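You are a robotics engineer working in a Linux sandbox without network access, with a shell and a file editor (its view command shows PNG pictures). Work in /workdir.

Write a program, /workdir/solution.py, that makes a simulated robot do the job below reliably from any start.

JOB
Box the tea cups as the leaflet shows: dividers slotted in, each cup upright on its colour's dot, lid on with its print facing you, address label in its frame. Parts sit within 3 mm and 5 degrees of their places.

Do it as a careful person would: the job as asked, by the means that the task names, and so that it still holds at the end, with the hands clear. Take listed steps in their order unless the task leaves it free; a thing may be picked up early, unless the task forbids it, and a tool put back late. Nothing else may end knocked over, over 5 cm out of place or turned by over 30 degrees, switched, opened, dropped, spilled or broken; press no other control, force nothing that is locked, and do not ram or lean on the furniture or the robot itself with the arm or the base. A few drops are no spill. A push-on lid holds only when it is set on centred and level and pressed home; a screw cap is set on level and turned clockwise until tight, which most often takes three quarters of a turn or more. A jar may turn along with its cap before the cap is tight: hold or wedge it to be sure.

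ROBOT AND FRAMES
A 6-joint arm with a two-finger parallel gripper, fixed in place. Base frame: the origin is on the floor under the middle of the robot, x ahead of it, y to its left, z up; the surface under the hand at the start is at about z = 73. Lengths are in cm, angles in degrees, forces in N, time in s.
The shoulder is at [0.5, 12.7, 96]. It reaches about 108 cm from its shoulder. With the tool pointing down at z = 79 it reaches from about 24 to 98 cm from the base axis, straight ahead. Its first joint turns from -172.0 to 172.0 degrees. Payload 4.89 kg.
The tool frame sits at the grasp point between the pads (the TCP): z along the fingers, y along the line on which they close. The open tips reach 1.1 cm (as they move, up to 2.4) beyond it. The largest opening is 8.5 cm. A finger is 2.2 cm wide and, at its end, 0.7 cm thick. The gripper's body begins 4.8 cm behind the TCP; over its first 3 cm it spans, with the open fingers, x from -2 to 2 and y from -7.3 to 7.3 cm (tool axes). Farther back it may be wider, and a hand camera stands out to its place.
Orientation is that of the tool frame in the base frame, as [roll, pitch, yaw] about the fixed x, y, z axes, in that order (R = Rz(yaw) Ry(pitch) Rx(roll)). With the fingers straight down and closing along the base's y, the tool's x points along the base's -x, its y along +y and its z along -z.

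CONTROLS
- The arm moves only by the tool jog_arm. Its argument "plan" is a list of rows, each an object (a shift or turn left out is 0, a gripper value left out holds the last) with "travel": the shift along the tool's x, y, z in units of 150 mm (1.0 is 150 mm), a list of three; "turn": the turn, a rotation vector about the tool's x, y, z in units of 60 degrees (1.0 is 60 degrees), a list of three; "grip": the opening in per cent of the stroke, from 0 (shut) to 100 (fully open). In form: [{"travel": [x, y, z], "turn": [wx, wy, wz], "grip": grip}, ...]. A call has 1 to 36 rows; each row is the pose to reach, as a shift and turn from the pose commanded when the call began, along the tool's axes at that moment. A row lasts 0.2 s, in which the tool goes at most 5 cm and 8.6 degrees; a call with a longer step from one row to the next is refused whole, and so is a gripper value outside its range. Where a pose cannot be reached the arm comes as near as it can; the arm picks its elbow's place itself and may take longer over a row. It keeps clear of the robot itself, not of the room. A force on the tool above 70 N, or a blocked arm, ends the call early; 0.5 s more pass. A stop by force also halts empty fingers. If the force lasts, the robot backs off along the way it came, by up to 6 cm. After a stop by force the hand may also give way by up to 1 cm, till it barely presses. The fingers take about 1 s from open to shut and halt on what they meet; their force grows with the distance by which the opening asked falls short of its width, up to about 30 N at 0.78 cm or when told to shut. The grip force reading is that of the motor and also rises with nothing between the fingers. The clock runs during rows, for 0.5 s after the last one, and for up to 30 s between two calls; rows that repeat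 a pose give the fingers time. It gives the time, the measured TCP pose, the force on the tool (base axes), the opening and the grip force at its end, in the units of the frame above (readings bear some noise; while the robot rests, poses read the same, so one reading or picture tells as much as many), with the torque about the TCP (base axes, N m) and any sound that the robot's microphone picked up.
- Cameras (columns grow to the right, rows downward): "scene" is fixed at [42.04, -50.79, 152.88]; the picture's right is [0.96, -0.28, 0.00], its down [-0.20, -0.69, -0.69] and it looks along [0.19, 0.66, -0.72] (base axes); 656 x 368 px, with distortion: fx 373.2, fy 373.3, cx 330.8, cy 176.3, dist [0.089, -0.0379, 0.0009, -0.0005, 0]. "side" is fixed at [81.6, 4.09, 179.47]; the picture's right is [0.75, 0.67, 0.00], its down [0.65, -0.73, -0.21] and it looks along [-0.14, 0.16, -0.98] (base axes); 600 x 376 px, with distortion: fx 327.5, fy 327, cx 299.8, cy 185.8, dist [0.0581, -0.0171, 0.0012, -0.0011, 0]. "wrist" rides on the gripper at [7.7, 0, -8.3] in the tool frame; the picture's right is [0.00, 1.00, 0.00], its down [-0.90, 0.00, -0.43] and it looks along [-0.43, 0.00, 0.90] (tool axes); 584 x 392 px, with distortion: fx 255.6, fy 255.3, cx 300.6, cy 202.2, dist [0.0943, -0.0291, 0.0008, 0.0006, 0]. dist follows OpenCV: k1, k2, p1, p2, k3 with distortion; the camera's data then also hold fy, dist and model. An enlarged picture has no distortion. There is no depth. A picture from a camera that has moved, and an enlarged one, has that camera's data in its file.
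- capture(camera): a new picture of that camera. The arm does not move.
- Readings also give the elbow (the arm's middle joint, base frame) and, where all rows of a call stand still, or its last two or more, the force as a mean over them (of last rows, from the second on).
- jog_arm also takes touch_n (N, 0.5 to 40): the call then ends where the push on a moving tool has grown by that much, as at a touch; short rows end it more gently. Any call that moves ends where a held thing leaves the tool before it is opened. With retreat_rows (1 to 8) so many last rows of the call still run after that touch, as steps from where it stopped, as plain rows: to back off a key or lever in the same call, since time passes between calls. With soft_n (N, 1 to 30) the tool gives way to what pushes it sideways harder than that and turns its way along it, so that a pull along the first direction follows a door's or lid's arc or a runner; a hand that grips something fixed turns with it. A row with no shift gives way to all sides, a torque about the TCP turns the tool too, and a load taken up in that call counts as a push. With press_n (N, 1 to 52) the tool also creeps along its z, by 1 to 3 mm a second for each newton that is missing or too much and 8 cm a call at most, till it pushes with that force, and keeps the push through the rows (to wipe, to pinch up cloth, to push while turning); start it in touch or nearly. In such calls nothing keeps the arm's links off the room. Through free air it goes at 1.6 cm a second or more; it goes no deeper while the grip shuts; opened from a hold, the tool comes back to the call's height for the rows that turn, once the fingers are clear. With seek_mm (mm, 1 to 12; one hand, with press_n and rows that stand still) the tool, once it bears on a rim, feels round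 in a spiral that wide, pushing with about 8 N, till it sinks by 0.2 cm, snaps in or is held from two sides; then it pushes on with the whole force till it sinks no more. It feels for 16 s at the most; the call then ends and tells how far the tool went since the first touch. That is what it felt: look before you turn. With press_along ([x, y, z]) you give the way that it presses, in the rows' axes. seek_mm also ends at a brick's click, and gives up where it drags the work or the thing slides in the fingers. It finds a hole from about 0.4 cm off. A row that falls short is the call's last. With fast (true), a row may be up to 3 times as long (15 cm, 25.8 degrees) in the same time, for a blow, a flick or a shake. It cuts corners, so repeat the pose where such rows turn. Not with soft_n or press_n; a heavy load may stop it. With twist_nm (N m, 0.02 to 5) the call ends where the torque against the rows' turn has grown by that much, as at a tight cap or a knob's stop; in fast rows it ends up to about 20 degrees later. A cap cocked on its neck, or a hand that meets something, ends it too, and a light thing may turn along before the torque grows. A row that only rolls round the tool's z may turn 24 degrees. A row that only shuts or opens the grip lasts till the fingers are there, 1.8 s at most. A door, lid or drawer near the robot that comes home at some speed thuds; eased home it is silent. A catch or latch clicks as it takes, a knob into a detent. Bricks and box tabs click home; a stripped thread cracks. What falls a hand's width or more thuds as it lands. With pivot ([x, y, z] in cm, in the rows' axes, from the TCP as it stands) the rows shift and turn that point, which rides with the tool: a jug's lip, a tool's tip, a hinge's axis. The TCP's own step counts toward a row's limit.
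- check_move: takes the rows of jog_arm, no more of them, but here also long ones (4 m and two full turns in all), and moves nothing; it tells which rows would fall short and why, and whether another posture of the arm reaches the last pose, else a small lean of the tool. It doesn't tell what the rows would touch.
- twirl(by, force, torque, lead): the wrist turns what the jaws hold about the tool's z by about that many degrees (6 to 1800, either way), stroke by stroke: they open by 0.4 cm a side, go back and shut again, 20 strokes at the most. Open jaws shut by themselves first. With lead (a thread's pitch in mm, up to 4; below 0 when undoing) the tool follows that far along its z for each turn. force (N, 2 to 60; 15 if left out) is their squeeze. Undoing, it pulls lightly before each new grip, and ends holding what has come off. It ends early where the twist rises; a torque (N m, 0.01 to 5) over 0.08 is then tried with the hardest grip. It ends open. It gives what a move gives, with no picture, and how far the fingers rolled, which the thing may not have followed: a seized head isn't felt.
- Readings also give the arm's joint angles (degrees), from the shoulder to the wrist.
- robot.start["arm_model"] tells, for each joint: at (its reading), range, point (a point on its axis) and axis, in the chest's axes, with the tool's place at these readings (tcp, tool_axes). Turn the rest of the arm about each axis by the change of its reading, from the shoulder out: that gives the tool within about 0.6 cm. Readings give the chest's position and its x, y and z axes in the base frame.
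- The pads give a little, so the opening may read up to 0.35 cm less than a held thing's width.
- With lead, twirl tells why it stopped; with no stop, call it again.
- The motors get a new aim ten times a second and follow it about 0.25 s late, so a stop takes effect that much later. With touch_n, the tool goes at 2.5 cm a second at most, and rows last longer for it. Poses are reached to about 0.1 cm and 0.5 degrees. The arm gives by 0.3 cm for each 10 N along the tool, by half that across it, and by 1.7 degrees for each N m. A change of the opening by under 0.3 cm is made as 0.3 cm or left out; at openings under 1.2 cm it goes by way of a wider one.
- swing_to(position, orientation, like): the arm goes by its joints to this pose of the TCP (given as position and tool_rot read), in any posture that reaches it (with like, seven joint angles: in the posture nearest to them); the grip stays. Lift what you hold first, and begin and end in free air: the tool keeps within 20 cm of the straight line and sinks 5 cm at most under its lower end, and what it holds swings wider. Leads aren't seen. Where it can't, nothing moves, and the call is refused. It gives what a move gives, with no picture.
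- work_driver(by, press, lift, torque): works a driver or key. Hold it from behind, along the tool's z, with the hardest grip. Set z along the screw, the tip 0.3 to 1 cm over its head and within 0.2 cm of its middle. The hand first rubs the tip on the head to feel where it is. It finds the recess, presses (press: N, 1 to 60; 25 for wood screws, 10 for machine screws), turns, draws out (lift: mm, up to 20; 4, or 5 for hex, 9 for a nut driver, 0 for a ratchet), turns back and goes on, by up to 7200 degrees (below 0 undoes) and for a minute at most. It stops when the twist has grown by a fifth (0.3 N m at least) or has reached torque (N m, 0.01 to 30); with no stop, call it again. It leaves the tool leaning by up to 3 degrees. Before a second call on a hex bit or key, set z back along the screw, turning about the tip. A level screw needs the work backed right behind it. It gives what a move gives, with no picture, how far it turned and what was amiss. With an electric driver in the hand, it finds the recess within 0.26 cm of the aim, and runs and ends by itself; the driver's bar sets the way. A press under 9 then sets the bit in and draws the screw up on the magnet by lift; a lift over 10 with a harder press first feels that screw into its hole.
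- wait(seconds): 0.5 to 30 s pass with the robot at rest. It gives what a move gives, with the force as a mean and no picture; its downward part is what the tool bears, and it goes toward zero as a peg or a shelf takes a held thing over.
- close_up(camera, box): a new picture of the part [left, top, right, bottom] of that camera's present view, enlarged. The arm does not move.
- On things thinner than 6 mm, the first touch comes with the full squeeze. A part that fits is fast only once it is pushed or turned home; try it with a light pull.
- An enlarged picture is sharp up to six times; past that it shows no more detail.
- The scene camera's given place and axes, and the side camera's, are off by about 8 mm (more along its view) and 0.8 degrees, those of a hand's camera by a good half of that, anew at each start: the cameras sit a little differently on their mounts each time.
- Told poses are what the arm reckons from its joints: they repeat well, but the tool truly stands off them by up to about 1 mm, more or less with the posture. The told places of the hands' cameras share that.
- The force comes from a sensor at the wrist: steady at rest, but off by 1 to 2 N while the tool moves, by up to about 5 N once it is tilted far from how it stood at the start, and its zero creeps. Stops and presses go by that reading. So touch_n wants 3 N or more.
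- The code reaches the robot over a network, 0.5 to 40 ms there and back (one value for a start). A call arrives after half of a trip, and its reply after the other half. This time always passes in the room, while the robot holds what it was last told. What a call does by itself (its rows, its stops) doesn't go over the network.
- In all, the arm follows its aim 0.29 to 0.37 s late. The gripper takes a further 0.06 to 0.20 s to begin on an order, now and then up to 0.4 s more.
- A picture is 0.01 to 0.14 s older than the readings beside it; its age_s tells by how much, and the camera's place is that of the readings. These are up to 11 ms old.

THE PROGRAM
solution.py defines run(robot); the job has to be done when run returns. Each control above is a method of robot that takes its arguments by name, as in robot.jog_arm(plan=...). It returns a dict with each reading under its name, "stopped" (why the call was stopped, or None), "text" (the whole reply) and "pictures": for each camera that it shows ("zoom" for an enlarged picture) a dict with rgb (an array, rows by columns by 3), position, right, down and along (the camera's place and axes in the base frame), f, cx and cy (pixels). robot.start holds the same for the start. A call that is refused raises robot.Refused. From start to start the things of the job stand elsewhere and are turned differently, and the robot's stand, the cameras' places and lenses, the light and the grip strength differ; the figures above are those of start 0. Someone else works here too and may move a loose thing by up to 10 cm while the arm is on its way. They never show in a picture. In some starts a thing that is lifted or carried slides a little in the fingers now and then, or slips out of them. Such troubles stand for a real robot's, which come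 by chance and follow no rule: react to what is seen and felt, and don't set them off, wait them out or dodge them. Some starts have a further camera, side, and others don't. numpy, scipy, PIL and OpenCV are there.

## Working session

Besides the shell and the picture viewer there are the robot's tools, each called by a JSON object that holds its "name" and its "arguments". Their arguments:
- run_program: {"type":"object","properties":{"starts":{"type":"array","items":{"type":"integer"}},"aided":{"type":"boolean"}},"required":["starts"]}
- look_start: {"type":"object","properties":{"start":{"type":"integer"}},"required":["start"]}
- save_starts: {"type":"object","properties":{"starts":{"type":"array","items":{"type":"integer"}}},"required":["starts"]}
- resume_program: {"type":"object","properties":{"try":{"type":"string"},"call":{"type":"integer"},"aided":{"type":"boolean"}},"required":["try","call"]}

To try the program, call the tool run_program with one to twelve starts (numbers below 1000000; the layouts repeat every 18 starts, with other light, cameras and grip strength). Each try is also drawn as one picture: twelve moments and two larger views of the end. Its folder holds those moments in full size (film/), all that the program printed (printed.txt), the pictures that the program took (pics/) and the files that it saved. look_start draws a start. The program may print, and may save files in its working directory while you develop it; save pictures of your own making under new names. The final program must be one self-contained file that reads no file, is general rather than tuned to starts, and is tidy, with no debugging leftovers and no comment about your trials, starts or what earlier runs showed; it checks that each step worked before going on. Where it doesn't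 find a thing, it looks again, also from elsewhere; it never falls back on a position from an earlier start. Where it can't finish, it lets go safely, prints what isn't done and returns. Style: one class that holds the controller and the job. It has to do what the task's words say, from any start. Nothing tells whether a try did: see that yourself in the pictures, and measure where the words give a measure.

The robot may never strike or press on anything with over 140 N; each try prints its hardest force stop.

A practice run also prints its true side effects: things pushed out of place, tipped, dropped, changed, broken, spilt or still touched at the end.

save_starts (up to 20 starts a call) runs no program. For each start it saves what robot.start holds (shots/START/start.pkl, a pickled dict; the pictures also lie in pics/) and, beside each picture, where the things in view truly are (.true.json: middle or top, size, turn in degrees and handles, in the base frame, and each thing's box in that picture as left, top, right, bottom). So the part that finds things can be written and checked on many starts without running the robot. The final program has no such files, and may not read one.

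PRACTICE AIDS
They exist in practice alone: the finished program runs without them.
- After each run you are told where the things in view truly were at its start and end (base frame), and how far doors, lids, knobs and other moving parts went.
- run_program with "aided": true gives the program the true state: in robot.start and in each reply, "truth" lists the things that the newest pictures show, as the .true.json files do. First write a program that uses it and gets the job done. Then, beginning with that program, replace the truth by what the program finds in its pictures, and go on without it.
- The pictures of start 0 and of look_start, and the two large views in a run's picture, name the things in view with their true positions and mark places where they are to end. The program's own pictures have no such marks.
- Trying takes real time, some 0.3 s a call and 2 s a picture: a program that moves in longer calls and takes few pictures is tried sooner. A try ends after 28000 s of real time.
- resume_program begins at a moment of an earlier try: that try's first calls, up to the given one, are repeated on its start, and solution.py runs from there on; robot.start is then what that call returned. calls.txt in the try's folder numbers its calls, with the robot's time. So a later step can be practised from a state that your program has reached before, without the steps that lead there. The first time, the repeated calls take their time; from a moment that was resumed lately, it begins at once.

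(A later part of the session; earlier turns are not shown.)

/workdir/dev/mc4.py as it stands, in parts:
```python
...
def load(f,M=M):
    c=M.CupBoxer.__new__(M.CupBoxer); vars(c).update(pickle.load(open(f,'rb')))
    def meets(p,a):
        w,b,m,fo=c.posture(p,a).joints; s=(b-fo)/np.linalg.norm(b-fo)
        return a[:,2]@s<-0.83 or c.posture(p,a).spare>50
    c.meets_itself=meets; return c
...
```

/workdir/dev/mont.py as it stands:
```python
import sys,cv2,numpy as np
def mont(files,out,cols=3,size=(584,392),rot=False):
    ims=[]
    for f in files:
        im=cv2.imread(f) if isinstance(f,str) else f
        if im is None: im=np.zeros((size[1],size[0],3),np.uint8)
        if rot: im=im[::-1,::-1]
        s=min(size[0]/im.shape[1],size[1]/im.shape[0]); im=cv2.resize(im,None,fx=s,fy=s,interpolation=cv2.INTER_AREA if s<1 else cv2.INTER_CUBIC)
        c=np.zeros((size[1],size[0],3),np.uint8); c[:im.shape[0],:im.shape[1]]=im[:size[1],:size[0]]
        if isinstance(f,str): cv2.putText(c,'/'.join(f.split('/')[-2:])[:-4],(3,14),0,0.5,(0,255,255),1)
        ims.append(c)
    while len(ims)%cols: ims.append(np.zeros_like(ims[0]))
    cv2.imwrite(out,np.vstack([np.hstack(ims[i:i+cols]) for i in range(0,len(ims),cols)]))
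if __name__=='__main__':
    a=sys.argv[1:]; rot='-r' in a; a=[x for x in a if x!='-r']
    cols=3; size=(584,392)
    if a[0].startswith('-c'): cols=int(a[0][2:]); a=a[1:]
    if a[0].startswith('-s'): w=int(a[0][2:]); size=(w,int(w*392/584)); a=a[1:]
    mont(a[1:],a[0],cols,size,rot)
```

{"name": "run_program", "arguments": {"starts": [1000,1001,1002,1003,1004,1005,1006,1007,1008,1009,1010,1011]}}

```text
start 1000: the program ran to its end; ended at 1192 s after 544 calls; force stops 0; side effects: none; picture: runs/100_start1000/film.png
truly, at the start (base frame, cm): long divider middle [65.0, 23.0, 75.5], turned -90.0 degrees; short divider middle [77.5, -7.0, 75.5], turned -90.0 degrees; short divider middle [82.0, -7.0, 75.5], turned -90.0 degrees; short divider middle [86.5, -7.0, 75.5], turned -90.0 degrees; short divider middle [91.0, -7.0, 75.5], turned -90.0 degrees; blue tea cup middle [75.0, 36.6, 76.1], turned 3.0 degrees; green tea cup middle [78.9, 51.7, 76.1], turned -76.0 degrees; yellow tea cup middle [89.8, 54.7, 76.1], turned -44.0 degrees; red tea cup middle [71.8, 43.2, 76.1], turned 30.0 degrees; white tea cup middle [93.4, 35.5, 76.1], turned -35.0 degrees; yellow tea cup middle [94.9, 28.7, 76.1], turned -84.0 degrees; red tea cup middle [70.1, 22.6, 76.1], turned 65.0 degrees; white tea cup middle [68.6, 52.4, 76.1], turned 38.0 degrees; blue tea cup middle [98.5, 48.9, 76.1], turned 117.0 degrees; green tea cup middle [59.4, 32.4, 76.1], turned 119.0 degrees; gift box lid middle [65.2, -8.3, 77.8], turned -93.0 degrees
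truly, at the end (base frame, cm): long divider middle [82.5, 17.0, 76.2], turned -90.0 degrees; short divider middle [82.5, 24.3, 76.2], turned 0.0 degrees; short divider middle [82.5, 19.4, 76.2], turned 0.0 degrees; short divider middle [82.6, 9.7, 76.2], turned 0.0 degrees; short divider middle [82.6, 14.5, 76.2], turned 0.0 degrees; blue tea cup middle [84.9, 12.2, 77.3], turned 2.0 degrees; green tea cup middle [80.1, 21.8, 77.3], turned -97.0 degrees; yellow tea cup middle [80.0, 17.1, 77.3], turned -44.0 degrees; red tea cup middle [76.5, 46.9, 75.0], turned -45.0 degrees; white tea cup middle [80.0, 7.3, 77.3], turned -35.0 degrees; yellow tea cup middle [85.0, 26.8, 77.3], turned -84.0 degrees; red tea cup middle [84.9, 22.0, 77.3], turned 65.0 degrees; white tea cup middle [84.9, 17.1, 77.3], turned 38.0 degrees; blue tea cup middle [80.1, 26.8, 77.3], turned 121.0 degrees; green tea cup middle [85.0, 7.3, 77.3], turned 119.0 degrees; gift box lid middle [65.2, -8.3, 77.8], turned -93.0 degrees
Trying again: a red cup slipped out of the fingers.
Trying again: a blue cup slipped out of the fingers.
Trying again: a fallen red cup is not where it was seen.
Trying again: no blue cup was found.
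Trying again: a fallen red cup is not where it was seen.
Trying again: a fallen red cup is not where it was seen.
Stopped: a fallen red cup is not where it was seen. Not done: cup 7 (red), the lid, taking the label, sticking the label on.

start 1001: the program ran to its end; ended at 933 s after 446 calls; force stops 0; side effects: none; picture: runs/100_start1001/film.png
truly, at the start (base frame, cm): long divider middle [60.0, 23.0, 75.5], turned -90.0 degrees; short divider middle [72.5, -7.0, 75.5], turned -90.0 degrees; short divider middle [77.0, -7.0, 75.5], turned -90.0 degrees; short divider middle [81.5, -7.0, 75.5], turned -90.0 degrees; short divider middle [86.0, -7.0, 75.5], turned -90.0 degrees; blue tea cup middle [64.9, 7.8, 76.1], turned -27.0 degrees; green tea cup middle [83.6, 46.3, 76.1], turned 2.0 degrees; yellow tea cup middle [67.8, 35.2, 76.1], turned 77.0 degrees; red tea cup middle [55.5, 47.1, 76.1], turned 136.0 degrees; white tea cup middle [76.1, 45.2, 76.1], turned -57.0 degrees; yellow tea cup middle [66.3, 16.4, 76.1], turned -81.0 degrees; red tea cup middle [53.8, 35.2, 76.1], turned 107.0 degrees; white tea cup middle [78.0, 37.4, 76.1], turned -6.0 degrees; blue tea cup middle [97.4, 41.1, 76.1], turned -98.0 degrees; green tea cup middle [65.1, 24.2, 76.1], turned 112.0 degrees; gift box lid middle [60.7, -10.8, 77.8], turned -94.0 degrees
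truly, at the end (base frame, cm): long divider middle [77.5, 17.0, 76.2], turned -90.0 degrees; short divider middle [77.5, 19.4, 76.2], turned 0.0 degrees; short divider middle [77.5, 14.5, 76.2], turned 0.0 degrees; short divider middle [77.6, 9.6, 76.2], turned 0.0 degrees; short divider middle [77.5, 24.3, 76.2], turned 0.0 degrees; blue tea cup middle [80.0, 12.0, 77.3], turned -17.0 degrees; green tea cup middle [75.0, 21.9, 77.3], turned 2.0 degrees; yellow tea cup middle [75.1, 17.0, 77.3], turned 77.0 degrees; red tea cup middle [75.0, 12.2, 77.3], turned 135.0 degrees; white tea cup middle [75.0, 7.3, 77.3], turned -57.0 degrees; yellow tea cup middle [79.9, 26.8, 77.3], turned -81.0 degrees; red tea cup middle [80.0, 21.9, 77.3], turned 107.0 degrees; white tea cup middle [80.0, 17.0, 77.3], turned -7.0 degrees; blue tea cup middle [75.1, 26.8, 77.3], turned -98.0 degrees; green tea cup middle [79.9, 7.2, 77.3], turned 111.0 degrees; gift box lid middle [77.5, 17.0, 79.0], turned -90.0 degrees
Trying again: a divider slipped out of the fingers.
Trying again: a blue cup slipped out of the fingers.
Done: the cups are boxed, the lid is on and the label is in its frame.

start 1002: the program ran to its end; ended at 1001 s after 442 calls; force stops 0; side effects: none; picture: runs/100_start1002/film.png
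truly, at the start (base frame, cm): long divider middle [70.0, 28.0, 75.5], turned -90.0 degrees; short divider middle [82.5, -2.0, 75.5], turned -90.0 degrees; short divider middle [87.0, -2.0, 75.5], turned -90.0 degrees; short divider middle [91.5, -2.0, 75.5], turned -90.0 degrees; short divider middle [96.0, -2.0, 75.5], turned -90.0 degrees; blue tea cup middle [76.9, 20.2, 76.1], turned -165.0 degrees; green tea cup middle [76.3, 51.7, 76.1], turned 70.0 degrees; yellow tea cup middle [63.0, 55.9, 76.1], turned 158.0 degrees; red tea cup middle [62.8, 43.3, 76.1], turned -25.0 degrees; white tea cup middle [65.5, 33.1, 76.1], turned 45.0 degrees; yellow tea cup middle [89.7, 42.5, 76.1], turned 167.0 degrees; red tea cup middle [70.5, 58.5, 76.1], turned 92.0 degrees; white tea cup middle [78.1, 59.5, 76.1], turned 177.0 degrees; blue tea cup middle [90.6, 57.2, 76.1], turned 50.0 degrees; green tea cup middle [69.8, 52.3, 76.1], turned 7.0 degrees; gift box lid middle [72.1, 0.2, 77.8], turned -94.0 degrees
truly, at the end (base frame, cm): long divider middle [87.6, 22.1, 76.2], turned -90.0 degrees; short divider middle [87.6, 29.4, 76.2], turned 0.0 degrees; short divider middle [87.5, 24.5, 76.2], turned 0.0 degrees; short divider middle [87.6, 19.6, 76.2], turned 0.0 degrees; short divider middle [87.5, 14.8, 76.2], turned 0.0 degrees; blue tea cup middle [89.9, 17.2, 77.3], turned -158.0 degrees; green tea cup middle [85.0, 27.1, 77.3], turned 69.0 degrees; yellow tea cup middle [89.8, 31.8, 77.3], turned 155.0 degrees; red tea cup middle [90.0, 27.0, 77.3], turned -24.0 degrees; white tea cup middle [90.0, 22.1, 77.3], turned 46.0 degrees; yellow tea cup middle [85.1, 22.1, 77.3], turned 178.0 degrees; red tea cup middle [85.2, 17.1, 77.3], turned 93.0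 degrees; white tea cup middle [85.1, 12.2, 77.3], turned 177.0 degrees; blue tea cup middle [85.0, 31.9, 77.3], turned 50.0 degrees; green tea cup middle [90.0, 12.2, 77.3], turned 11.0 degrees; gift box lid middle [87.6, 22.1, 79.0], turned -90.0 degrees
Trying again: a divider slipped out of the fingers.
Trying again: a yellow cup slipped out of the fingers.
Done: the cups are boxed, the lid is on and the label is in its frame.

start 1003: the program ran to its end; ended at 818 s after 358 calls; force stops 0; side effects: none; picture: runs/100_start1003/film.png
truly, at the start (base frame, cm): long divider middle [60.0, 33.0, 75.5], turned -90.0 degrees; short divider middle [72.5, 3.0, 75.5], turned -90.0 degrees; short divider middle [77.0, 3.0, 75.5], turned -90.0 degrees; short divider middle [81.5, 3.0, 75.5], turned -90.0 degrees; short divider middle [86.0, 3.0, 75.5], turned -90.0 degrees; blue tea cup middle [53.0, 35.6, 76.1], turned 82.0 degrees; green tea cup middle [62.9, 53.8, 76.1], turned 4.0 degrees; yellow tea cup middle [63.3, 65.1, 76.1], turned -143.0 degrees; red tea cup middle [66.7, 23.3, 76.1], turned -90.0 degrees; white tea cup middle [90.3, 57.6, 76.1], turned 87.0 degrees; yellow tea cup middle [66.4, 34.2, 76.1], turned 175.0 degrees; red tea cup middle [72.8, 54.0, 76.1], turned 115.0 degrees; white tea cup middle [64.5, 45.8, 76.1], turned 158.0 degrees; blue tea cup middle [83.5, 51.4, 76.1], turned -178.0 degrees; green tea cup middle [55.6, 50.4, 76.1], turned 129.0 degrees; gift box lid middle [62.0, 0.9, 77.8], turned -82.0 degrees
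truly, at the end (base frame, cm): long divider middle [77.4, 27.0, 76.2], turned -90.0 degrees; short divider middle [77.5, 24.5, 76.2], turned -180.0 degrees; short divider middle [77.4, 34.3, 76.2], turned -180.0 degrees; short divider middle [77.5, 19.6, 76.2], turned -180.0 degrees; short divider middle [77.5, 29.5, 76.2], turned -180.0 degrees; blue tea cup middle [80.0, 22.2, 77.3], turned 82.0 degrees; green tea cup middle [75.0, 32.0, 77.3], turned 4.0 degrees; yellow tea cup middle [75.0, 27.1, 77.3], turned -143.0 degrees; red tea cup middle [79.9, 31.9, 77.3], turned -100.0 degrees; white tea cup middle [75.0, 17.3, 77.3], turned 147.0 degrees; yellow tea cup middle [79.9, 36.9, 77.3], turned 175.0 degrees; red tea cup middle [75.1, 22.3, 77.3], turned 115.0 degrees; white tea cup middle [80.0, 27.0, 77.3], turned 158.0 degrees; blue tea cup middle [75.0, 36.9, 77.3], turned -178.0 degrees; green tea cup middle [80.0, 17.3, 77.3], turned 130.0 degrees; gift box lid middle [77.6, 27.0, 79.0], turned -90.0 degrees
Done: the cups are boxed, the lid is on and the label is in its frame.

start 1004: the program ran to its end; ended at 821 s after 360 calls; force stops 0; side effects: none; picture: runs/100_start1004/film.png
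truly, at the start (base frame, cm): long divider middle [65.0, 28.0, 75.5], turned -90.0 degrees; short divider middle [77.5, -2.0, 75.5], turned -90.0 degrees; short divider middle [82.0, -2.0, 75.5], turned -90.0 degrees; short divider middle [86.5, -2.0, 75.5], turned -90.0 degrees; short divider middle [91.0, -2.0, 75.5], turned -90.0 degrees; blue tea cup middle [82.9, 59.6, 76.1], turned 71.0 degrees; green tea cup middle [92.9, 51.8, 76.1], turned 72.0 degrees; yellow tea cup middle [60.2, 58.3, 76.1], turned 29.0 degrees; red tea cup middle [69.8, 42.7, 76.1], turned -111.0 degrees; white tea cup middle [59.8, 48.8, 76.1], turned 95.0 degrees; yellow tea cup middle [85.9, 43.6, 76.1], turned -96.0 degrees; red tea cup middle [57.4, 33.2, 76.1], turned -65.0 degrees; white tea cup middle [69.8, 53.0, 76.1], turned 10.0 degrees; blue tea cup middle [81.5, 50.3, 76.1], turned 78.0 degrees; green tea cup middle [77.2, 39.3, 76.1], turned 17.0 degrees; gift box lid middle [63.2, -5.1, 77.8], turned -88.0 degrees
truly, at the end (base frame, cm): long divider middle [82.6, 22.0, 76.2], turned -90.0 degrees; short divider middle [82.6, 29.3, 76.2], turned 0.0 degrees; short divider middle [82.6, 19.5, 76.2], turned 0.0 degrees; short divider middle [82.5, 14.6, 76.2], turned 0.0 degrees; short divider middle [82.5, 24.4, 76.2], turned 0.0 degrees; blue tea cup middle [80.1, 31.8, 77.3], turned 71.0 degrees; green tea cup middle [80.0, 27.0, 77.3], turned 72.0 degrees; yellow tea cup middle [84.9, 31.9, 77.3], turned 29.0 degrees; red tea cup middle [80.0, 17.1, 77.3], turned -112.0 degrees; white tea cup middle [85.0, 22.1, 77.3], turned 95.0 degrees; yellow tea cup middle [80.1, 22.0, 77.3], turned -96.0 degrees; red tea cup middle [85.0, 26.9, 77.3], turned -64.0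 degrees; white tea cup middle [80.0, 12.3, 77.3], turned 10.0 degrees; blue tea cup middle [85.0, 17.2, 77.3], turned 78.0 degrees; green tea cup middle [84.9, 12.3, 77.3], turned 27.0 degrees; gift box lid middle [82.6, 22.1, 79.0], turned -90.0 degrees
Done: the cups are boxed, the lid is on and the label is in its frame.

start 1005: the program ran to its end; ended at 837 s after 402 calls; force stops 0; side effects: none; picture: runs/100_start1005/film.png
truly, at the start (base frame, cm): long divider middle [65.0, 23.0, 75.5], turned -90.0 degrees; short divider middle [77.5, -7.0, 75.5], turned -90.0 degrees; short divider middle [82.0, -7.0, 75.5], turned -90.0 degrees; short divider middle [86.5, -7.0, 75.5], turned -90.0 degrees; short divider middle [91.0, -7.0, 75.5], turned -90.0 degrees; blue tea cup middle [70.2, 29.6, 76.1], turned -113.0 degrees; green tea cup middle [71.9, 14.8, 76.1], turned 52.0 degrees; yellow tea cup middle [101.7, 45.3, 76.1], turned -54.0 degrees; red tea cup middle [63.3, 53.0, 76.1], turned 28.0 degrees; white tea cup middle [77.7, 36.7, 76.1], turned 147.0 degrees; yellow tea cup middle [94.8, 48.5, 76.1], turned 105.0 degrees; red tea cup middle [88.2, 44.0, 76.1], turned 175.0 degrees; white tea cup middle [59.3, 36.0, 76.1], turned 154.0 degrees; blue tea cup middle [76.9, 46.0, 76.1], turned -98.0 degrees; green tea cup middle [57.6, 29.0, 76.1], turned 110.0 degrees; gift box lid middle [65.2, -6.9, 77.8], turned -95.0 degrees
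truly, at the end (base frame, cm): long divider middle [82.5, 17.0, 76.2], turned -90.0 degrees; short divider middle [82.5, 19.4, 76.2], turned 0.0 degrees; short divider middle [82.5, 14.5, 76.2], turned 0.0 degrees; short divider middle [82.4, 9.6, 76.2], turned 0.0 degrees; short divider middle [82.5, 24.3, 76.2], turned 0.0 degrees; blue tea cup middle [84.9, 12.0, 77.3], turned -114.0 degrees; green tea cup middle [80.0, 21.9, 77.3], turned 37.0 degrees; yellow tea cup middle [80.0, 16.9, 77.3], turned -114.0 degrees; red tea cup middle [84.9, 21.9, 77.3], turned 28.0 degrees; white tea cup middle [79.9, 7.2, 77.3], turned 146.0 degrees; yellow tea cup middle [84.9, 26.8, 77.3], turned 106.0 degrees; red tea cup middle [79.9, 12.1, 77.3], turned 175.0 degrees; white tea cup middle [84.9, 17.0, 77.3], turned 154.0 degrees; blue tea cup middle [80.1, 26.8, 77.3], turned -98.0 degrees; green tea cup middle [85.0, 7.1, 77.3], turned 110.0 degrees; gift box lid middle [82.5, 17.0, 79.0], turned -90.0 degrees
Done: the cups are boxed, the lid is on and the label is in its frame.

start 1006: the program ran to its end; ended at 926 s after 405 calls; force stops 0; side effects: none; picture: runs/100_start1006/film.png
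truly, at the start (base frame, cm): long divider middle [55.0, 18.0, 75.5], turned -90.0 degrees; short divider middle [67.5, -12.0, 75.5], turned -90.0 degrees; short divider middle [72.0, -12.0, 75.5], turned -90.0 degrees; short divider middle [76.5, -12.0, 75.5], turned -90.0 degrees; short divider middle [81.0, -12.0, 75.5], turned -90.0 degrees; blue tea cup middle [64.7, 34.7, 76.1], turned -91.0 degrees; green tea cup middle [59.9, 5.3, 76.1], turned -115.0 degrees; yellow tea cup middle [49.7, 21.6, 76.1], turned -68.0 degrees; red tea cup middle [52.1, 44.9, 76.1], turned -6.0 degrees; white tea cup middle [75.4, 33.3, 76.1], turned 39.0 degrees; yellow tea cup middle [62.5, 12.4, 76.1], turned -80.0 degrees; red tea cup middle [59.9, 44.2, 76.1], turned 36.0 degrees; white tea cup middle [68.4, 47.1, 76.1], turned -57.0 degrees; blue tea cup middle [86.0, 43.2, 76.1], turned 22.0 degrees; green tea cup middle [54.5, 34.9, 76.1], turned -70.0 degrees; gift box lid middle [54.0, -16.0, 77.8], turned -96.0 degrees
truly, at the end (base frame, cm): long divider middle [72.5, 12.1, 76.2], turned -90.0 degrees; short divider middle [72.5, 14.5, 76.2], turned 0.0 degrees; short divider middle [72.5, 9.6, 76.2], turned 0.0 degrees; short divider middle [72.5, 19.4, 76.2], turned 0.0 degrees; short divider middle [72.5, 4.7, 76.2], turned 0.0 degrees; blue tea cup middle [74.9, 7.2, 77.3], turned -91.0 degrees; green tea cup middle [74.9, 2.2, 77.3], turned -115.0 degrees; yellow tea cup middle [74.9, 21.8, 77.3], turned -68.0 degrees; red tea cup middle [74.9, 16.9, 77.3], turned -6.0 degrees; white tea cup middle [75.0, 12.0, 77.3], turned 39.0 degrees; yellow tea cup middle [70.0, 12.0, 77.3], turned -108.0 degrees; red tea cup middle [70.1, 7.2, 77.3], turned 36.0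 degrees; white tea cup middle [70.1, 2.3, 77.3], turned -57.0 degrees; blue tea cup middle [70.0, 21.9, 77.3], turned 22.0 degrees; green tea cup middle [70.0, 17.0, 77.3], turned -70.0 degrees; gift box lid middle [72.5, 12.1, 79.0], turned -90.0 degrees
Trying again: a divider slipped out of the fingers.
Trying again: a divider slipped out of the fingers.
Done: the cups are boxed, the lid is on and the label is in its frame.

start 1007: the program ran to its end; ended at 941 s after 414 calls; force stops 0; side effects: none; picture: runs/100_start1007/film.png
truly, at the start (base frame, cm): long divider middle [65.0, 18.0, 75.5], turned -90.0 degrees; short divider middle [77.5, -12.0, 75.5], turned -90.0 degrees; short divider middle [82.0, -12.0, 75.5], turned -90.0 degrees; short divider middle [86.5, -12.0, 75.5], turned -90.0 degrees; short divider middle [91.0, -12.0, 75.5], turned -90.0 degrees; blue tea cup middle [65.8, 40.7, 76.1], turned 31.0 degrees; green tea cup middle [63.3, 51.4, 76.1], turned 47.0 degrees; yellow tea cup middle [73.1, 46.3, 76.1], turned -59.0 degrees; red tea cup middle [59.4, 30.9, 76.1], turned -175.0 degrees; white tea cup middle [59.8, 9.3, 76.1], turned -35.0 degrees; yellow tea cup middle [71.8, 16.4, 76.1], turned 156.0 degrees; red tea cup middle [80.3, 33.9, 76.1], turned -4.0 degrees; white tea cup middle [71.8, 33.5, 76.1], turned 132.0 degrees; blue tea cup middle [85.0, 42.2, 76.1], turned -60.0 degrees; green tea cup middle [91.7, 31.4, 76.1], turned -25.0 degrees; gift box lid middle [63.8, -11.8, 77.8], turned -96.0 degrees
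truly, at the end (base frame, cm): long divider middle [82.5, 12.0, 76.2], turned -90.0 degrees; short divider middle [82.5, 4.6, 76.2], turned 0.0 degrees; short divider middle [82.5, 9.6, 76.2], turned 0.0 degrees; short divider middle [82.5, 14.5, 76.2], turned 0.0 degrees; short divider middle [82.5, 19.3, 76.2], turned 0.0 degrees; blue tea cup middle [85.0, 7.1, 77.3], turned 26.0 degrees; green tea cup middle [84.9, 2.1, 77.3], turned 55.0 degrees; yellow tea cup middle [80.1, 12.1, 77.3], turned -59.0 degrees; red tea cup middle [85.0, 16.9, 77.3], turned -175.0 degrees; white tea cup middle [85.0, 12.0, 77.3], turned -35.0 degrees; yellow tea cup middle [85.0, 21.8, 77.3], turned 145.0 degrees; red tea cup middle [80.0, 7.1, 77.3], turned -4.0 degrees; white tea cup middle [80.1, 2.3, 77.3], turned 133.0 degrees; blue tea cup middle [80.1, 21.8, 77.3], turned -60.0 degrees; green tea cup middle [80.1, 16.8, 77.3], turned -25.0 degrees; gift box lid middle [82.6, 12.1, 79.0], turned -90.0 degrees
Trying again: a divider slipped out of the fingers.
Trying again: a divider slipped out of the fingers.
Trying again: a green cup is not where it was seen.
Done: the cups are boxed, the lid is on and the label is in its frame.

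start 1008: the program ran to its end; ended at 881 s after 396 calls; force stops 0; side effects: none; picture: runs/100_start1008/film.png
truly, at the start (base frame, cm): long divider middle [55.0, 18.0, 75.5], turned -90.0 degrees; short divider middle [67.5, -12.0, 75.5], turned -90.0 degrees; short divider middle [72.0, -12.0, 75.5], turned -90.0 degrees; short divider middle [76.5, -12.0, 75.5], turned -90.0 degrees; short divider middle [81.0, -12.0, 75.5], turned -90.0 degrees; blue tea cup middle [61.6, 8.8, 76.1], turned 16.0 degrees; green tea cup middle [62.6, 32.4, 76.1], turned -168.0 degrees; yellow tea cup middle [60.2, 24.6, 76.1], turned 45.0 degrees; red tea cup middle [54.4, 36.4, 76.1], turned -79.0 degrees; white tea cup middle [67.7, 50.1, 76.1], turned 64.0 degrees; yellow tea cup middle [71.0, 30.6, 76.1], turned 104.0 degrees; red tea cup middle [48.1, 27.6, 76.1], turned -131.0 degrees; white tea cup middle [88.9, 45.8, 76.1], turned -142.0 degrees; blue tea cup middle [59.2, 45.9, 76.1], turned 154.0 degrees; green tea cup middle [80.9, 34.0, 76.1], turned -167.0 degrees; gift box lid middle [55.2, -13.0, 77.8], turned -84.0 degrees
truly, at the end (base frame, cm): long divider middle [72.5, 12.0, 76.2], turned -90.0 degrees; short divider middle [72.6, 4.7, 76.2], turned 0.0 degrees; short divider middle [72.5, 14.4, 76.2], turned 0.0 degrees; short divider middle [72.5, 19.3, 76.2], turned 0.0 degrees; short divider middle [72.6, 9.5, 76.2], turned 0.0 degrees; blue tea cup middle [75.0, 7.2, 77.3], turned 6.0 degrees; green tea cup middle [70.1, 16.8, 77.3], turned -143.0 degrees; yellow tea cup middle [75.0, 21.8, 77.3], turned 45.0 degrees; red tea cup middle [70.1, 7.2, 77.3], turned -79.0 degrees; white tea cup middle [75.0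, 12.1, 77.3], turned 63.0 degrees; yellow tea cup middle [70.1, 12.0, 77.3], turned 103.0 degrees; red tea cup middle [75.0, 17.0, 77.3], turned -131.0 degrees; white tea cup middle [70.0, 2.3, 77.3], turned -142.0 degrees; blue tea cup middle [70.0, 21.9, 77.3], turned 154.0 degrees; green tea cup middle [75.0, 2.2, 77.3], turned -164.0 degrees; gift box lid middle [72.6, 11.9, 79.0], turned -90.0 degrees
Trying again: a green cup slipped out of the fingers.
Done: the cups are boxed, the lid is on and the label is in its frame.

start 1009: the program ran to its end; ended at 901 s after 404 calls; force stops 0; side effects: none; picture: runs/100_start1009/film.png
truly, at the start (base frame, cm): long divider middle [65.0, 33.0, 75.5], turned -90.0 degrees; short divider middle [77.5, 3.0, 75.5], turned -90.0 degrees; short divider middle [82.0, 3.0, 75.5], turned -90.0 degrees; short divider middle [86.5, 3.0, 75.5], turned -90.0 degrees; short divider middle [91.0, 3.0, 75.5], turned -90.0 degrees; blue tea cup middle [59.8, 47.8, 76.1], turned 136.0 degrees; green tea cup middle [70.5, 43.3, 76.1], turned -87.0 degrees; yellow tea cup middle [81.2, 53.4, 76.1], turned -91.0 degrees; red tea cup middle [60.2, 25.9, 76.1], turned 36.0 degrees; white tea cup middle [71.4, 31.1, 76.1], turned 123.0 degrees; yellow tea cup middle [86.9, 60.9, 76.1], turned -111.0 degrees; red tea cup middle [74.5, 50.5, 76.1], turned -94.0 degrees; white tea cup middle [59.8, 59.2, 76.1], turned -3.0 degrees; blue tea cup middle [87.5, 50.5, 76.1], turned 92.0 degrees; green tea cup middle [79.7, 60.1, 76.1], turned -164.0 degrees; gift box lid middle [65.4, 1.2, 77.8], turned -87.0 degrees
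truly, at the end (base frame, cm): long divider middle [82.5, 27.0, 76.2], turned -90.0 degrees; short divider middle [82.5, 29.5, 76.2], turned -180.0 degrees; short divider middle [82.5, 24.5, 76.2], turned -180.0 degrees; short divider middle [82.5, 19.6, 76.2], turned -180.0 degrees; short divider middle [82.5, 34.4, 76.2], turned -180.0 degrees; blue tea cup middle [85.0, 22.1, 77.3], turned 136.0 degrees; green tea cup middle [84.9, 17.2, 77.3], turned -87.0 degrees; yellow tea cup middle [84.9, 36.7, 77.3], turned -91.0 degrees; red tea cup middle [85.0, 31.8, 77.3], turned 36.0 degrees; white tea cup middle [84.9, 26.9, 77.3], turned 123.0 degrees; yellow tea cup middle [80.0, 27.0, 77.3], turned -112.0 degrees; red tea cup middle [80.1, 22.0, 77.3], turned -95.0 degrees; white tea cup middle [80.1, 17.2, 77.3], turned -4.0 degrees; blue tea cup middle [80.0, 36.8, 77.3], turned 92.0 degrees; green tea cup middle [79.9, 31.8, 77.3], turned -164.0 degrees; gift box lid middle [82.5, 26.9, 79.0], turned -90.0 degrees
Trying again: a red cup is not where it was seen.
Done: the cups are boxed, the lid is on and the label is in its frame.

start 1010: the program ran to its end; ended at 980 s after 425 calls; force stops 0; side effects: none; picture: runs/100_start1010/film.png
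truly, at the start (base frame, cm): long divider middle [55.0, -22.0, 75.5], turned -90.0 degrees; short divider middle [67.5, -52.0, 75.5], turned -90.0 degrees; short divider middle [72.0, -52.0, 75.5], turned -90.0 degrees; short divider middle [76.5, -52.0, 75.5], turned -90.0 degrees; short divider middle [81.0, -52.0, 75.5], turned -90.0 degrees; blue tea cup middle [50.1, -8.4, 76.1], turned -44.0 degrees; green tea cup middle [50.2, -18.2, 76.1], turned -105.0 degrees; yellow tea cup middle [53.7, 6.2, 76.1], turned 135.0 degrees; red tea cup middle [62.6, -23.3, 76.1], turned -176.0 degrees; white tea cup middle [77.3, 0.4, 76.1], turned -9.0 degrees; yellow tea cup middle [80.1, -9.8, 76.1], turned -166.0 degrees; red tea cup middle [66.3, 6.7, 76.1], turned 167.0 degrees; white tea cup middle [90.2, 1.2, 76.1], turned -26.0 degrees; blue tea cup middle [73.0, -6.6, 76.1], turned -89.0 degrees; green tea cup middle [61.2, -30.8, 76.1], turned -73.0 degrees; gift box lid middle [57.1, -56.4, 77.8], turned -97.0 degrees
truly, at the end (base frame, cm): long divider middle [72.5, -28.0, 76.2], turned -90.0 degrees; short divider middle [72.5, -35.3, 76.2], turned 0.0 degrees; short divider middle [72.5, -30.4, 76.2], turned 0.0 degrees; short divider middle [72.5, -25.5, 76.2], turned 0.0 degrees; short divider middle [72.5, -20.6, 76.2], turned 0.0 degrees; blue tea cup middle [75.0, -32.9, 77.3], turned -45.0 degrees; green tea cup middle [75.0, -37.9, 77.3], turned -111.0 degrees; yellow tea cup middle [74.9, -18.3, 77.3], turned 135.0 degrees; red tea cup middle [70.0, -32.9, 77.3], turned -151.0 degrees; white tea cup middle [75.0, -28.0, 77.3], turned -9.0 degrees; yellow tea cup middle [70.0, -28.0, 77.3], turned -156.0 degrees; red tea cup middle [75.1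, -23.0, 77.3], turned 167.0 degrees; white tea cup middle [70.0, -37.7, 77.3], turned -26.0 degrees; blue tea cup middle [70.0, -18.2, 77.3], turned -88.0 degrees; green tea cup middle [70.0, -23.1, 77.3], turned -73.0 degrees; gift box lid middle [72.6, -27.9, 79.0], turned -90.0 degrees
Trying again: a divider slipped out of the fingers.
Trying again: a divider slipped out of the fingers.
Trying again: a green cup slipped out of the fingers.
Done: the cups are boxed, the lid is on and the label is in its frame.

start 1011: the program ran to its end; ended at 812 s after 348 calls; force stops 0; side effects: none; picture: runs/100_start1011/film.png
truly, at the start (base frame, cm): long divider middle [60.0, 18.0, 75.5], turned -90.0 degrees; short divider middle [72.5, -12.0, 75.5], turned -90.0 degrees; short divider middle [77.0, -12.0, 75.5], turned -90.0 degrees; short divider middle [81.5, -12.0, 75.5], turned -90.0 degrees; short divider middle [86.0, -12.0, 75.5], turned -90.0 degrees; blue tea cup middle [94.0, 44.0, 76.1], turned -80.0 degrees; green tea cup middle [65.4, 25.7, 76.1], turned 25.0 degrees; yellow tea cup middle [77.5, 48.0, 76.1], turned -178.0 degrees; red tea cup middle [68.2, 40.3, 76.1], turned 116.0 degrees; white tea cup middle [76.5, 31.2, 76.1], turned 130.0 degrees; yellow tea cup middle [67.7, 32.8, 76.1], turned -14.0 degrees; red tea cup middle [55.0, 32.8, 76.1], turned -106.0 degrees; white tea cup middle [60.7, 47.3, 76.1], turned -159.0 degrees; blue tea cup middle [66.9, 18.0, 76.1], turned 75.0 degrees; green tea cup middle [57.6, 39.5, 76.1], turned -15.0 degrees; gift box lid middle [61.6, -16.3, 77.8], turned -90.0 degrees
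truly, at the end (base frame, cm): long divider middle [77.5, 12.0, 76.2], turned -90.0 degrees; short divider middle [77.5, 9.6, 76.2], turned 0.0 degrees; short divider middle [77.5, 19.4, 76.2], turned 0.0 degrees; short divider middle [77.5, 4.7, 76.2], turned 0.0 degrees; short divider middle [77.5, 14.5, 76.2], turned 0.0 degrees; blue tea cup middle [75.0, 21.9, 77.3], turned -80.0 degrees; green tea cup middle [79.9, 2.1, 77.3], turned 25.0 degrees; yellow tea cup middle [75.0, 12.1, 77.3], turned -179.0 degrees; red tea cup middle [75.0, 7.2, 77.3], turned 116.0 degrees; white tea cup middle [75.0, 2.2, 77.3], turned 131.0 degrees; yellow tea cup middle [79.9, 21.9, 77.3], turned -14.0 degrees; red tea cup middle [79.9, 16.9, 77.3], turned -106.0 degrees; white tea cup middle [79.8, 12.1, 77.3], turned -159.0 degrees; blue tea cup middle [79.9, 7.2, 77.3], turned 61.0 degrees; green tea cup middle [75.0, 17.0, 77.3], turned -15.0 degrees; gift box lid middle [77.5, 12.1, 79.0], turned -90.0 degrees
Done: the cups are boxed, the lid is on and the label is in its frame.
```

```bash
cd /workdir && cp solution.py dev/solution_100.py && cp -r src dev/src_100 && ls runs/100_start1000/pics | tail -150 | grep png | tr '\n' ' '; grep -n capture runs/100_start1000/calls.txt | tail -100 | awk '{printf "%s ", $1}'; cat dev/pk.py; cat dev/c2.py; cat dev/util.py
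```

```text
423_wrist.png 425_wrist.png 428_wrist.png 430_wrist.png 432_wrist.png 436_wrist.png 438_wrist.png 440_wrist.png 442_wrist.png 444_wrist.png 446_wrist.png 448_wrist.png 450_wrist.png 452_wrist.png 454_wrist.png 456_wrist.png 458_wrist.png 460_wrist.png 462_wrist.png 464_wrist.png 467_wrist.png 471_wrist.png 473_wrist.png 475_wrist.png 477_wrist.png 480_wrist.png 482_wrist.png 484_wrist.png 486_wrist.png 488_wrist.png 490_wrist.png 492_wrist.png 494_wrist.png 496_wrist.png 498_wrist.png 500_wrist.png 502_wrist.png 505_wrist.png 507_wrist.png 509_wrist.png 513_wrist.png 515_wrist.png 517_wrist.png 519_wrist.png 521_wrist.png 523_wrist.png 525_wrist.png 527_wrist.png 529_wrist.png 532_wrist.png 534_wrist.png 543_wrist.png 545_wrist.png 547_wrist.png 549_wrist.png 553_wrist.png 555_wrist.png 557_wrist.png 559_wrist.png 561_wrist.png 563_wrist.png 565_wrist.png 567_wrist.png 569_wrist.png 571_wrist.png 574_wrist.png 576_wrist.png 578_wrist.png 580_wrist.png 582_wrist.png 584_wrist.png 586_wrist.png 588_wrist.png 590_wrist.png 594_wrist.png 291:291 293:293 295:295 297:297 299:299 301:301 303:303 305:305 314:314 316:316 326:326 328:328 330:330 340:340 342:342 344:344 353:353 355:355 364:364 366:366 368:368 370:370 372:372 374:374 376:376 378:378 380:380 382:382 384:384 386:386 390:390 392:392 394:394 396:396 398:398 400:400 402:402 404:404 406:406 408:408 410:410 412:412 414:414 416:416 418:418 420:420 424:424 426:426 428:428 430:430 432:432 434:434 436:436 438:438 440:440 442:442 444:444 446:446 448:448 450:450 452:452 454:454 456:456 458:458 460:460 464:464 466:466 468:468 470:470 472:472 474:474 476:476 478:478 480:480 482:482 484:484 493:493 495:495 497:497 499:499 503:503 505:505 507:507 509:509 511:511 513:513 515:515 517:517 519:519 521:521 523:523 525:525 527:527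 529:529 531:531 533:533 535:535 537:537 539:539 543:543 import sys,pickle,cv2,numpy as np
sys.path.insert(0,'/workdir/dev')
from mont import mont
a=sys.argv[1:]; cols=3; size=(584,392)
if a[0].startswith('-c'): cols=int(a[0][2:]); a=a[1:]
if a[0].startswith('-s'): w=int(a[0][2:]); size=(w,int(w*392/584)); a=a[1:]
ims=[]
for f in a[1:]:
    v=pickle.load(open(f,'rb')); im=np.ascontiguousarray(np.clip(v.rgb,0,255).astype(np.uint8)[...,::-1])
    cv2.putText(im,f.split('/')[-1][:-4],(3,14),0,0.5,(0,255,255),1); ims.append(im)
mont(ims,a[0],cols,size)
def run(robot):
    j=pick_case(robot,[('096_start248',382)])
    steps=j.steps()
    for row,off in ((steps[2],0),(steps[3],5)):
        row[:]=[p for k,p in enumerate(row) if not j.cup_near(j.in_box(CELLS[k+off]),2)]
        print([p.name for p in row]); j.complete(row)
    print('done')

import pickle, os
def say(j,tag=''):
    r=j.reading
    print(tag,'t',r['t'],r['position'],r['tool_rot'],'F',r.get('mean force',r['ft_force']),'M',r['moment'],'o',r['opening'],r['finger_force'],r['stopped'],r.get('sound',''))
def keep(j,name='state.pkl'):
    pickle.dump(dict((k,v) for k,v in vars(j).items() if k not in('robot',)),open(name,'wb'))
def restore(robot,path):
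    j=CupBoxer(robot); st=pickle.load(open(path,'rb')); st.pop('reading',None); a,b=st.pop('aim'),st.pop('aim_axes'); j.__dict__.update(st)
    if np.linalg.norm(a-j.aim)<0.2: j.aim,j.aim_axes=a,b
    return j
def snap(j,name,cam='wrist'):
    p=j.robot.capture(camera=cam)['pictures'][cam]; cv2.imwrite(name+'.png',p['rgb'][...,::-1]); v=make_view(p,j.mount if cam=='wrist' else np.zeros(6)); pickle.dump(v,open(name+'.pkl','wb')); return v
def zoom(j,name,view,P,half,cam='wrist'):
    u,v=project(view,P); h=half/((P-view.place)@view.axes[:,2])*view.focal[0]; H,W=view.rgb.shape[:2]
    box=[int(max(0,u-h)),int(max(0,v-h*H/W)),int(min(W,u+h)),int(min(H,v+h*H/W))]
    p=j.robot.close_up(camera=cam,box=box)['pictures']['zoom']; cv2.imwrite(name+'.png',p['rgb'][...,::-1]); v=make_view(p,j.mount if cam=='wrist' else np.zeros(6)); pickle.dump(v,open(name+'.pkl','wb')); return v
def szoom(j,name,P,half,cam='scene'):
    return zoom(j,name,make_view(j.robot.start['pictures'][cam]) if 'pictures' in j.robot.start and cam in j.robot.start['pictures'] else make_view(j.robot.capture(camera=cam)['pictures'][cam]),np.array(P,float),half,cam)
def slant(az,elev,flip=False):
    az,e=np.radians([az,elev]); z=np.array([np.cos(az)*np.cos(e),np.sin(az)*np.cos(e),-np.sin(e)])
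    y=np.array([np.cos(az)*np.sin(e),np.sin(az)*np.sin(e),np.cos(e)])*(-1 if flip else 1)
    return np.array([np.cross(y,z),y,z]).T
class Eye:
    def __init__(s,j):
        s.j=j; s.sv=make_view(j.robot.capture(camera='scene')['pictures']['scene']); s.w=j.look()
    def wview(s):
        p,R=s.j.pose(); v=SimpleNamespace(**vars(s.w)); c,t=np.cos(np.radians(25.4)),np.sin(np.radians(25.4))
        v.place=p+R@CAMERA_AT; v.axes=R@np.array([[0,1,0],[-c,0,-t],[-t,0,c]]).T; return v
    def __call__(s,n,P,hw=6,hs=7,scene=True):
        P=np.array(P,float); say(s.j,n); zoom(s.j,n+'w',s.wview(),P,hw)
        if scene: zoom(s.j,n+'s',s.sv,P,hs,'scene')
def pick_case(robot,cases):
    def tm(c): return [float(l.split()[1]) for l in open('/workdir/runs/%s/calls.txt'%c[0]) if l.startswith('%d '%c[1])][0]
    run_,n=min(cases,key=lambda c:abs(tm(c)-robot.start['t']))
    return restore(_Counting(robot,n),'/workdir/runs/%s/state%d.pkl'%(run_,n))
```

View /workdir/runs/100_start1000/film.png

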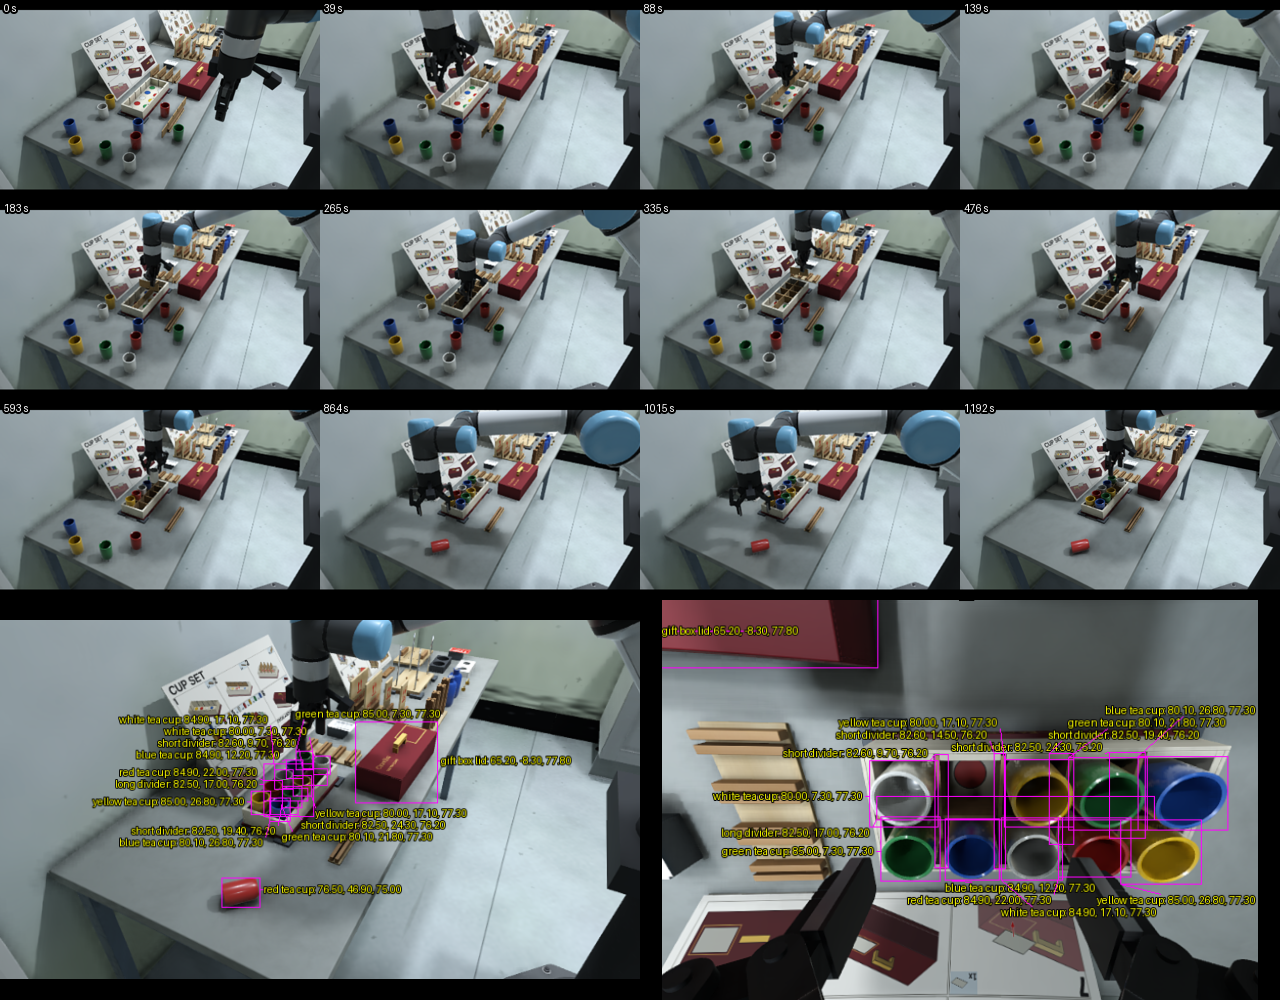

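```bash
cd /workdir && python3 - <<'E'
import glob,json,cv2,numpy as np,sys
sys.path.insert(0,'dev')
from mont import mont
fs=sorted(glob.glob('runs/100_start1000/pics/*_wrist.png'))
print(len(fs)); 
for f in fs[-75:]:
    j=json.load(open(f[:-4]+'.json')); print(f[-13:-10],np.round(j['position']).tolist(),end=' | ')
print(j.keys())
ims=[]
for n in (425,428,430,432,473,475,477,509,543,545,547,549):
    im=cv2.imread('runs/100_start1000/pics/%d_wrist.png'%n); cv2.putText(im,str(n),(3,14),0,0.5,(0,255,255),1); ims.append(im)
mont(ims,'v/m.png',4,(400,268))
E
```

```text
151
423 [81.0, 7.0, 115.0] | 425 [80.0, -13.0, 115.0] | 428 [75.0, 49.0, 99.0] | 430 [72.0, 47.0, 98.0] | 432 [74.0, 44.0, 98.0] | 436 [72.0, 12.0, 94.0] | 438 [53.0, -23.0, 121.0] | 440 [53.0, -3.0, 121.0] | 442 [53.0, 17.0, 121.0] | 444 [53.0, 37.0, 121.0] | 446 [53.0, 57.0, 121.0] | 448 [61.0, 56.0, 118.0] | 450 [69.0, 37.0, 121.0] | 452 [72.0, 17.0, 121.0] | 454 [72.0, -3.0, 121.0] | 456 [72.0, -23.0, 121.0] | 458 [79.0, -23.0, 118.0] | 460 [80.0, -3.0, 119.0] | 462 [80.0, 17.0, 118.0] | 464 [76.0, 37.0, 116.0] | 467 [69.0, 56.0, 112.0] | 471 [72.0, 27.0, 94.0] | 473 [53.0, -23.0, 121.0] | 475 [53.0, -3.0, 121.0] | 477 [53.0, 17.0, 121.0] | 480 [53.0, 37.0, 121.0] | 482 [53.0, 57.0, 121.0] | 484 [61.0, 56.0, 118.0] | 486 [69.0, 37.0, 121.0] | 488 [72.0, 17.0, 121.0] | 490 [72.0, -3.0, 121.0] | 492 [72.0, -23.0, 121.0] | 494 [79.0, -23.0, 118.0] | 496 [80.0, -3.0, 120.0] | 498 [80.0, 17.0, 118.0] | 500 [77.0, 37.0, 116.0] | 502 [69.0, 56.0, 112.0] | 505 [75.0, 49.0, 99.0] | 507 [73.0, 47.0, 98.0] | 509 [74.0, 44.0, 98.0] | 513 [72.0, 12.0, 94.0] | 515 [62.0, -13.0, 116.0] | 517 [62.0, 7.0, 116.0] | 519 [62.0, 27.0, 116.0] | 521 [62.0, 47.0, 115.0] | 523 [74.0, 47.0, 111.0] | 525 [79.0, 27.0, 114.0] | 527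 [81.0, 7.0, 115.0] | 529 [80.0, -13.0, 115.0] | 532 [75.0, 21.0, 98.0] | 534 [75.0, 21.0, 94.0] | 543 [75.0, 21.0, 94.0] | 545 [75.0, 49.0, 99.0] | 547 [73.0, 47.0, 98.0] | 549 [74.0, 44.0, 98.0] | 553 [72.0, 12.0, 94.0] | 555 [53.0, -23.0, 122.0] | 557 [53.0, -3.0, 121.0] | 559 [53.0, 17.0, 121.0] | 561 [53.0, 37.0, 121.0] | 563 [53.0, 57.0, 121.0] | 565 [61.0, 56.0, 118.0] | 567 [69.0, 37.0, 121.0] | 569 [72.0, 17.0, 121.0] | 571 [72.0, -3.0, 121.0] | 574 [72.0, -23.0, 121.0] | 576 [79.0, -23.0, 118.0] | 578 [80.0, -3.0, 119.0] | 580 [80.0, 17.0, 118.0] | 582 [77.0, 37.0, 116.0] | 584 [69.0, 56.0, 112.0] | 586 [75.0, 49.0, 99.0] | 588 [73.0, 47.0, 98.0] | 590 [74.0, 44.0, 98.0] | 594 [72.0, 12.0, 94.0] | dict_keys(['position', 'right', 'down', 'along', 'f', 'cx', 'cy', 'fy', 'dist', 'model', 'age_s'])
```

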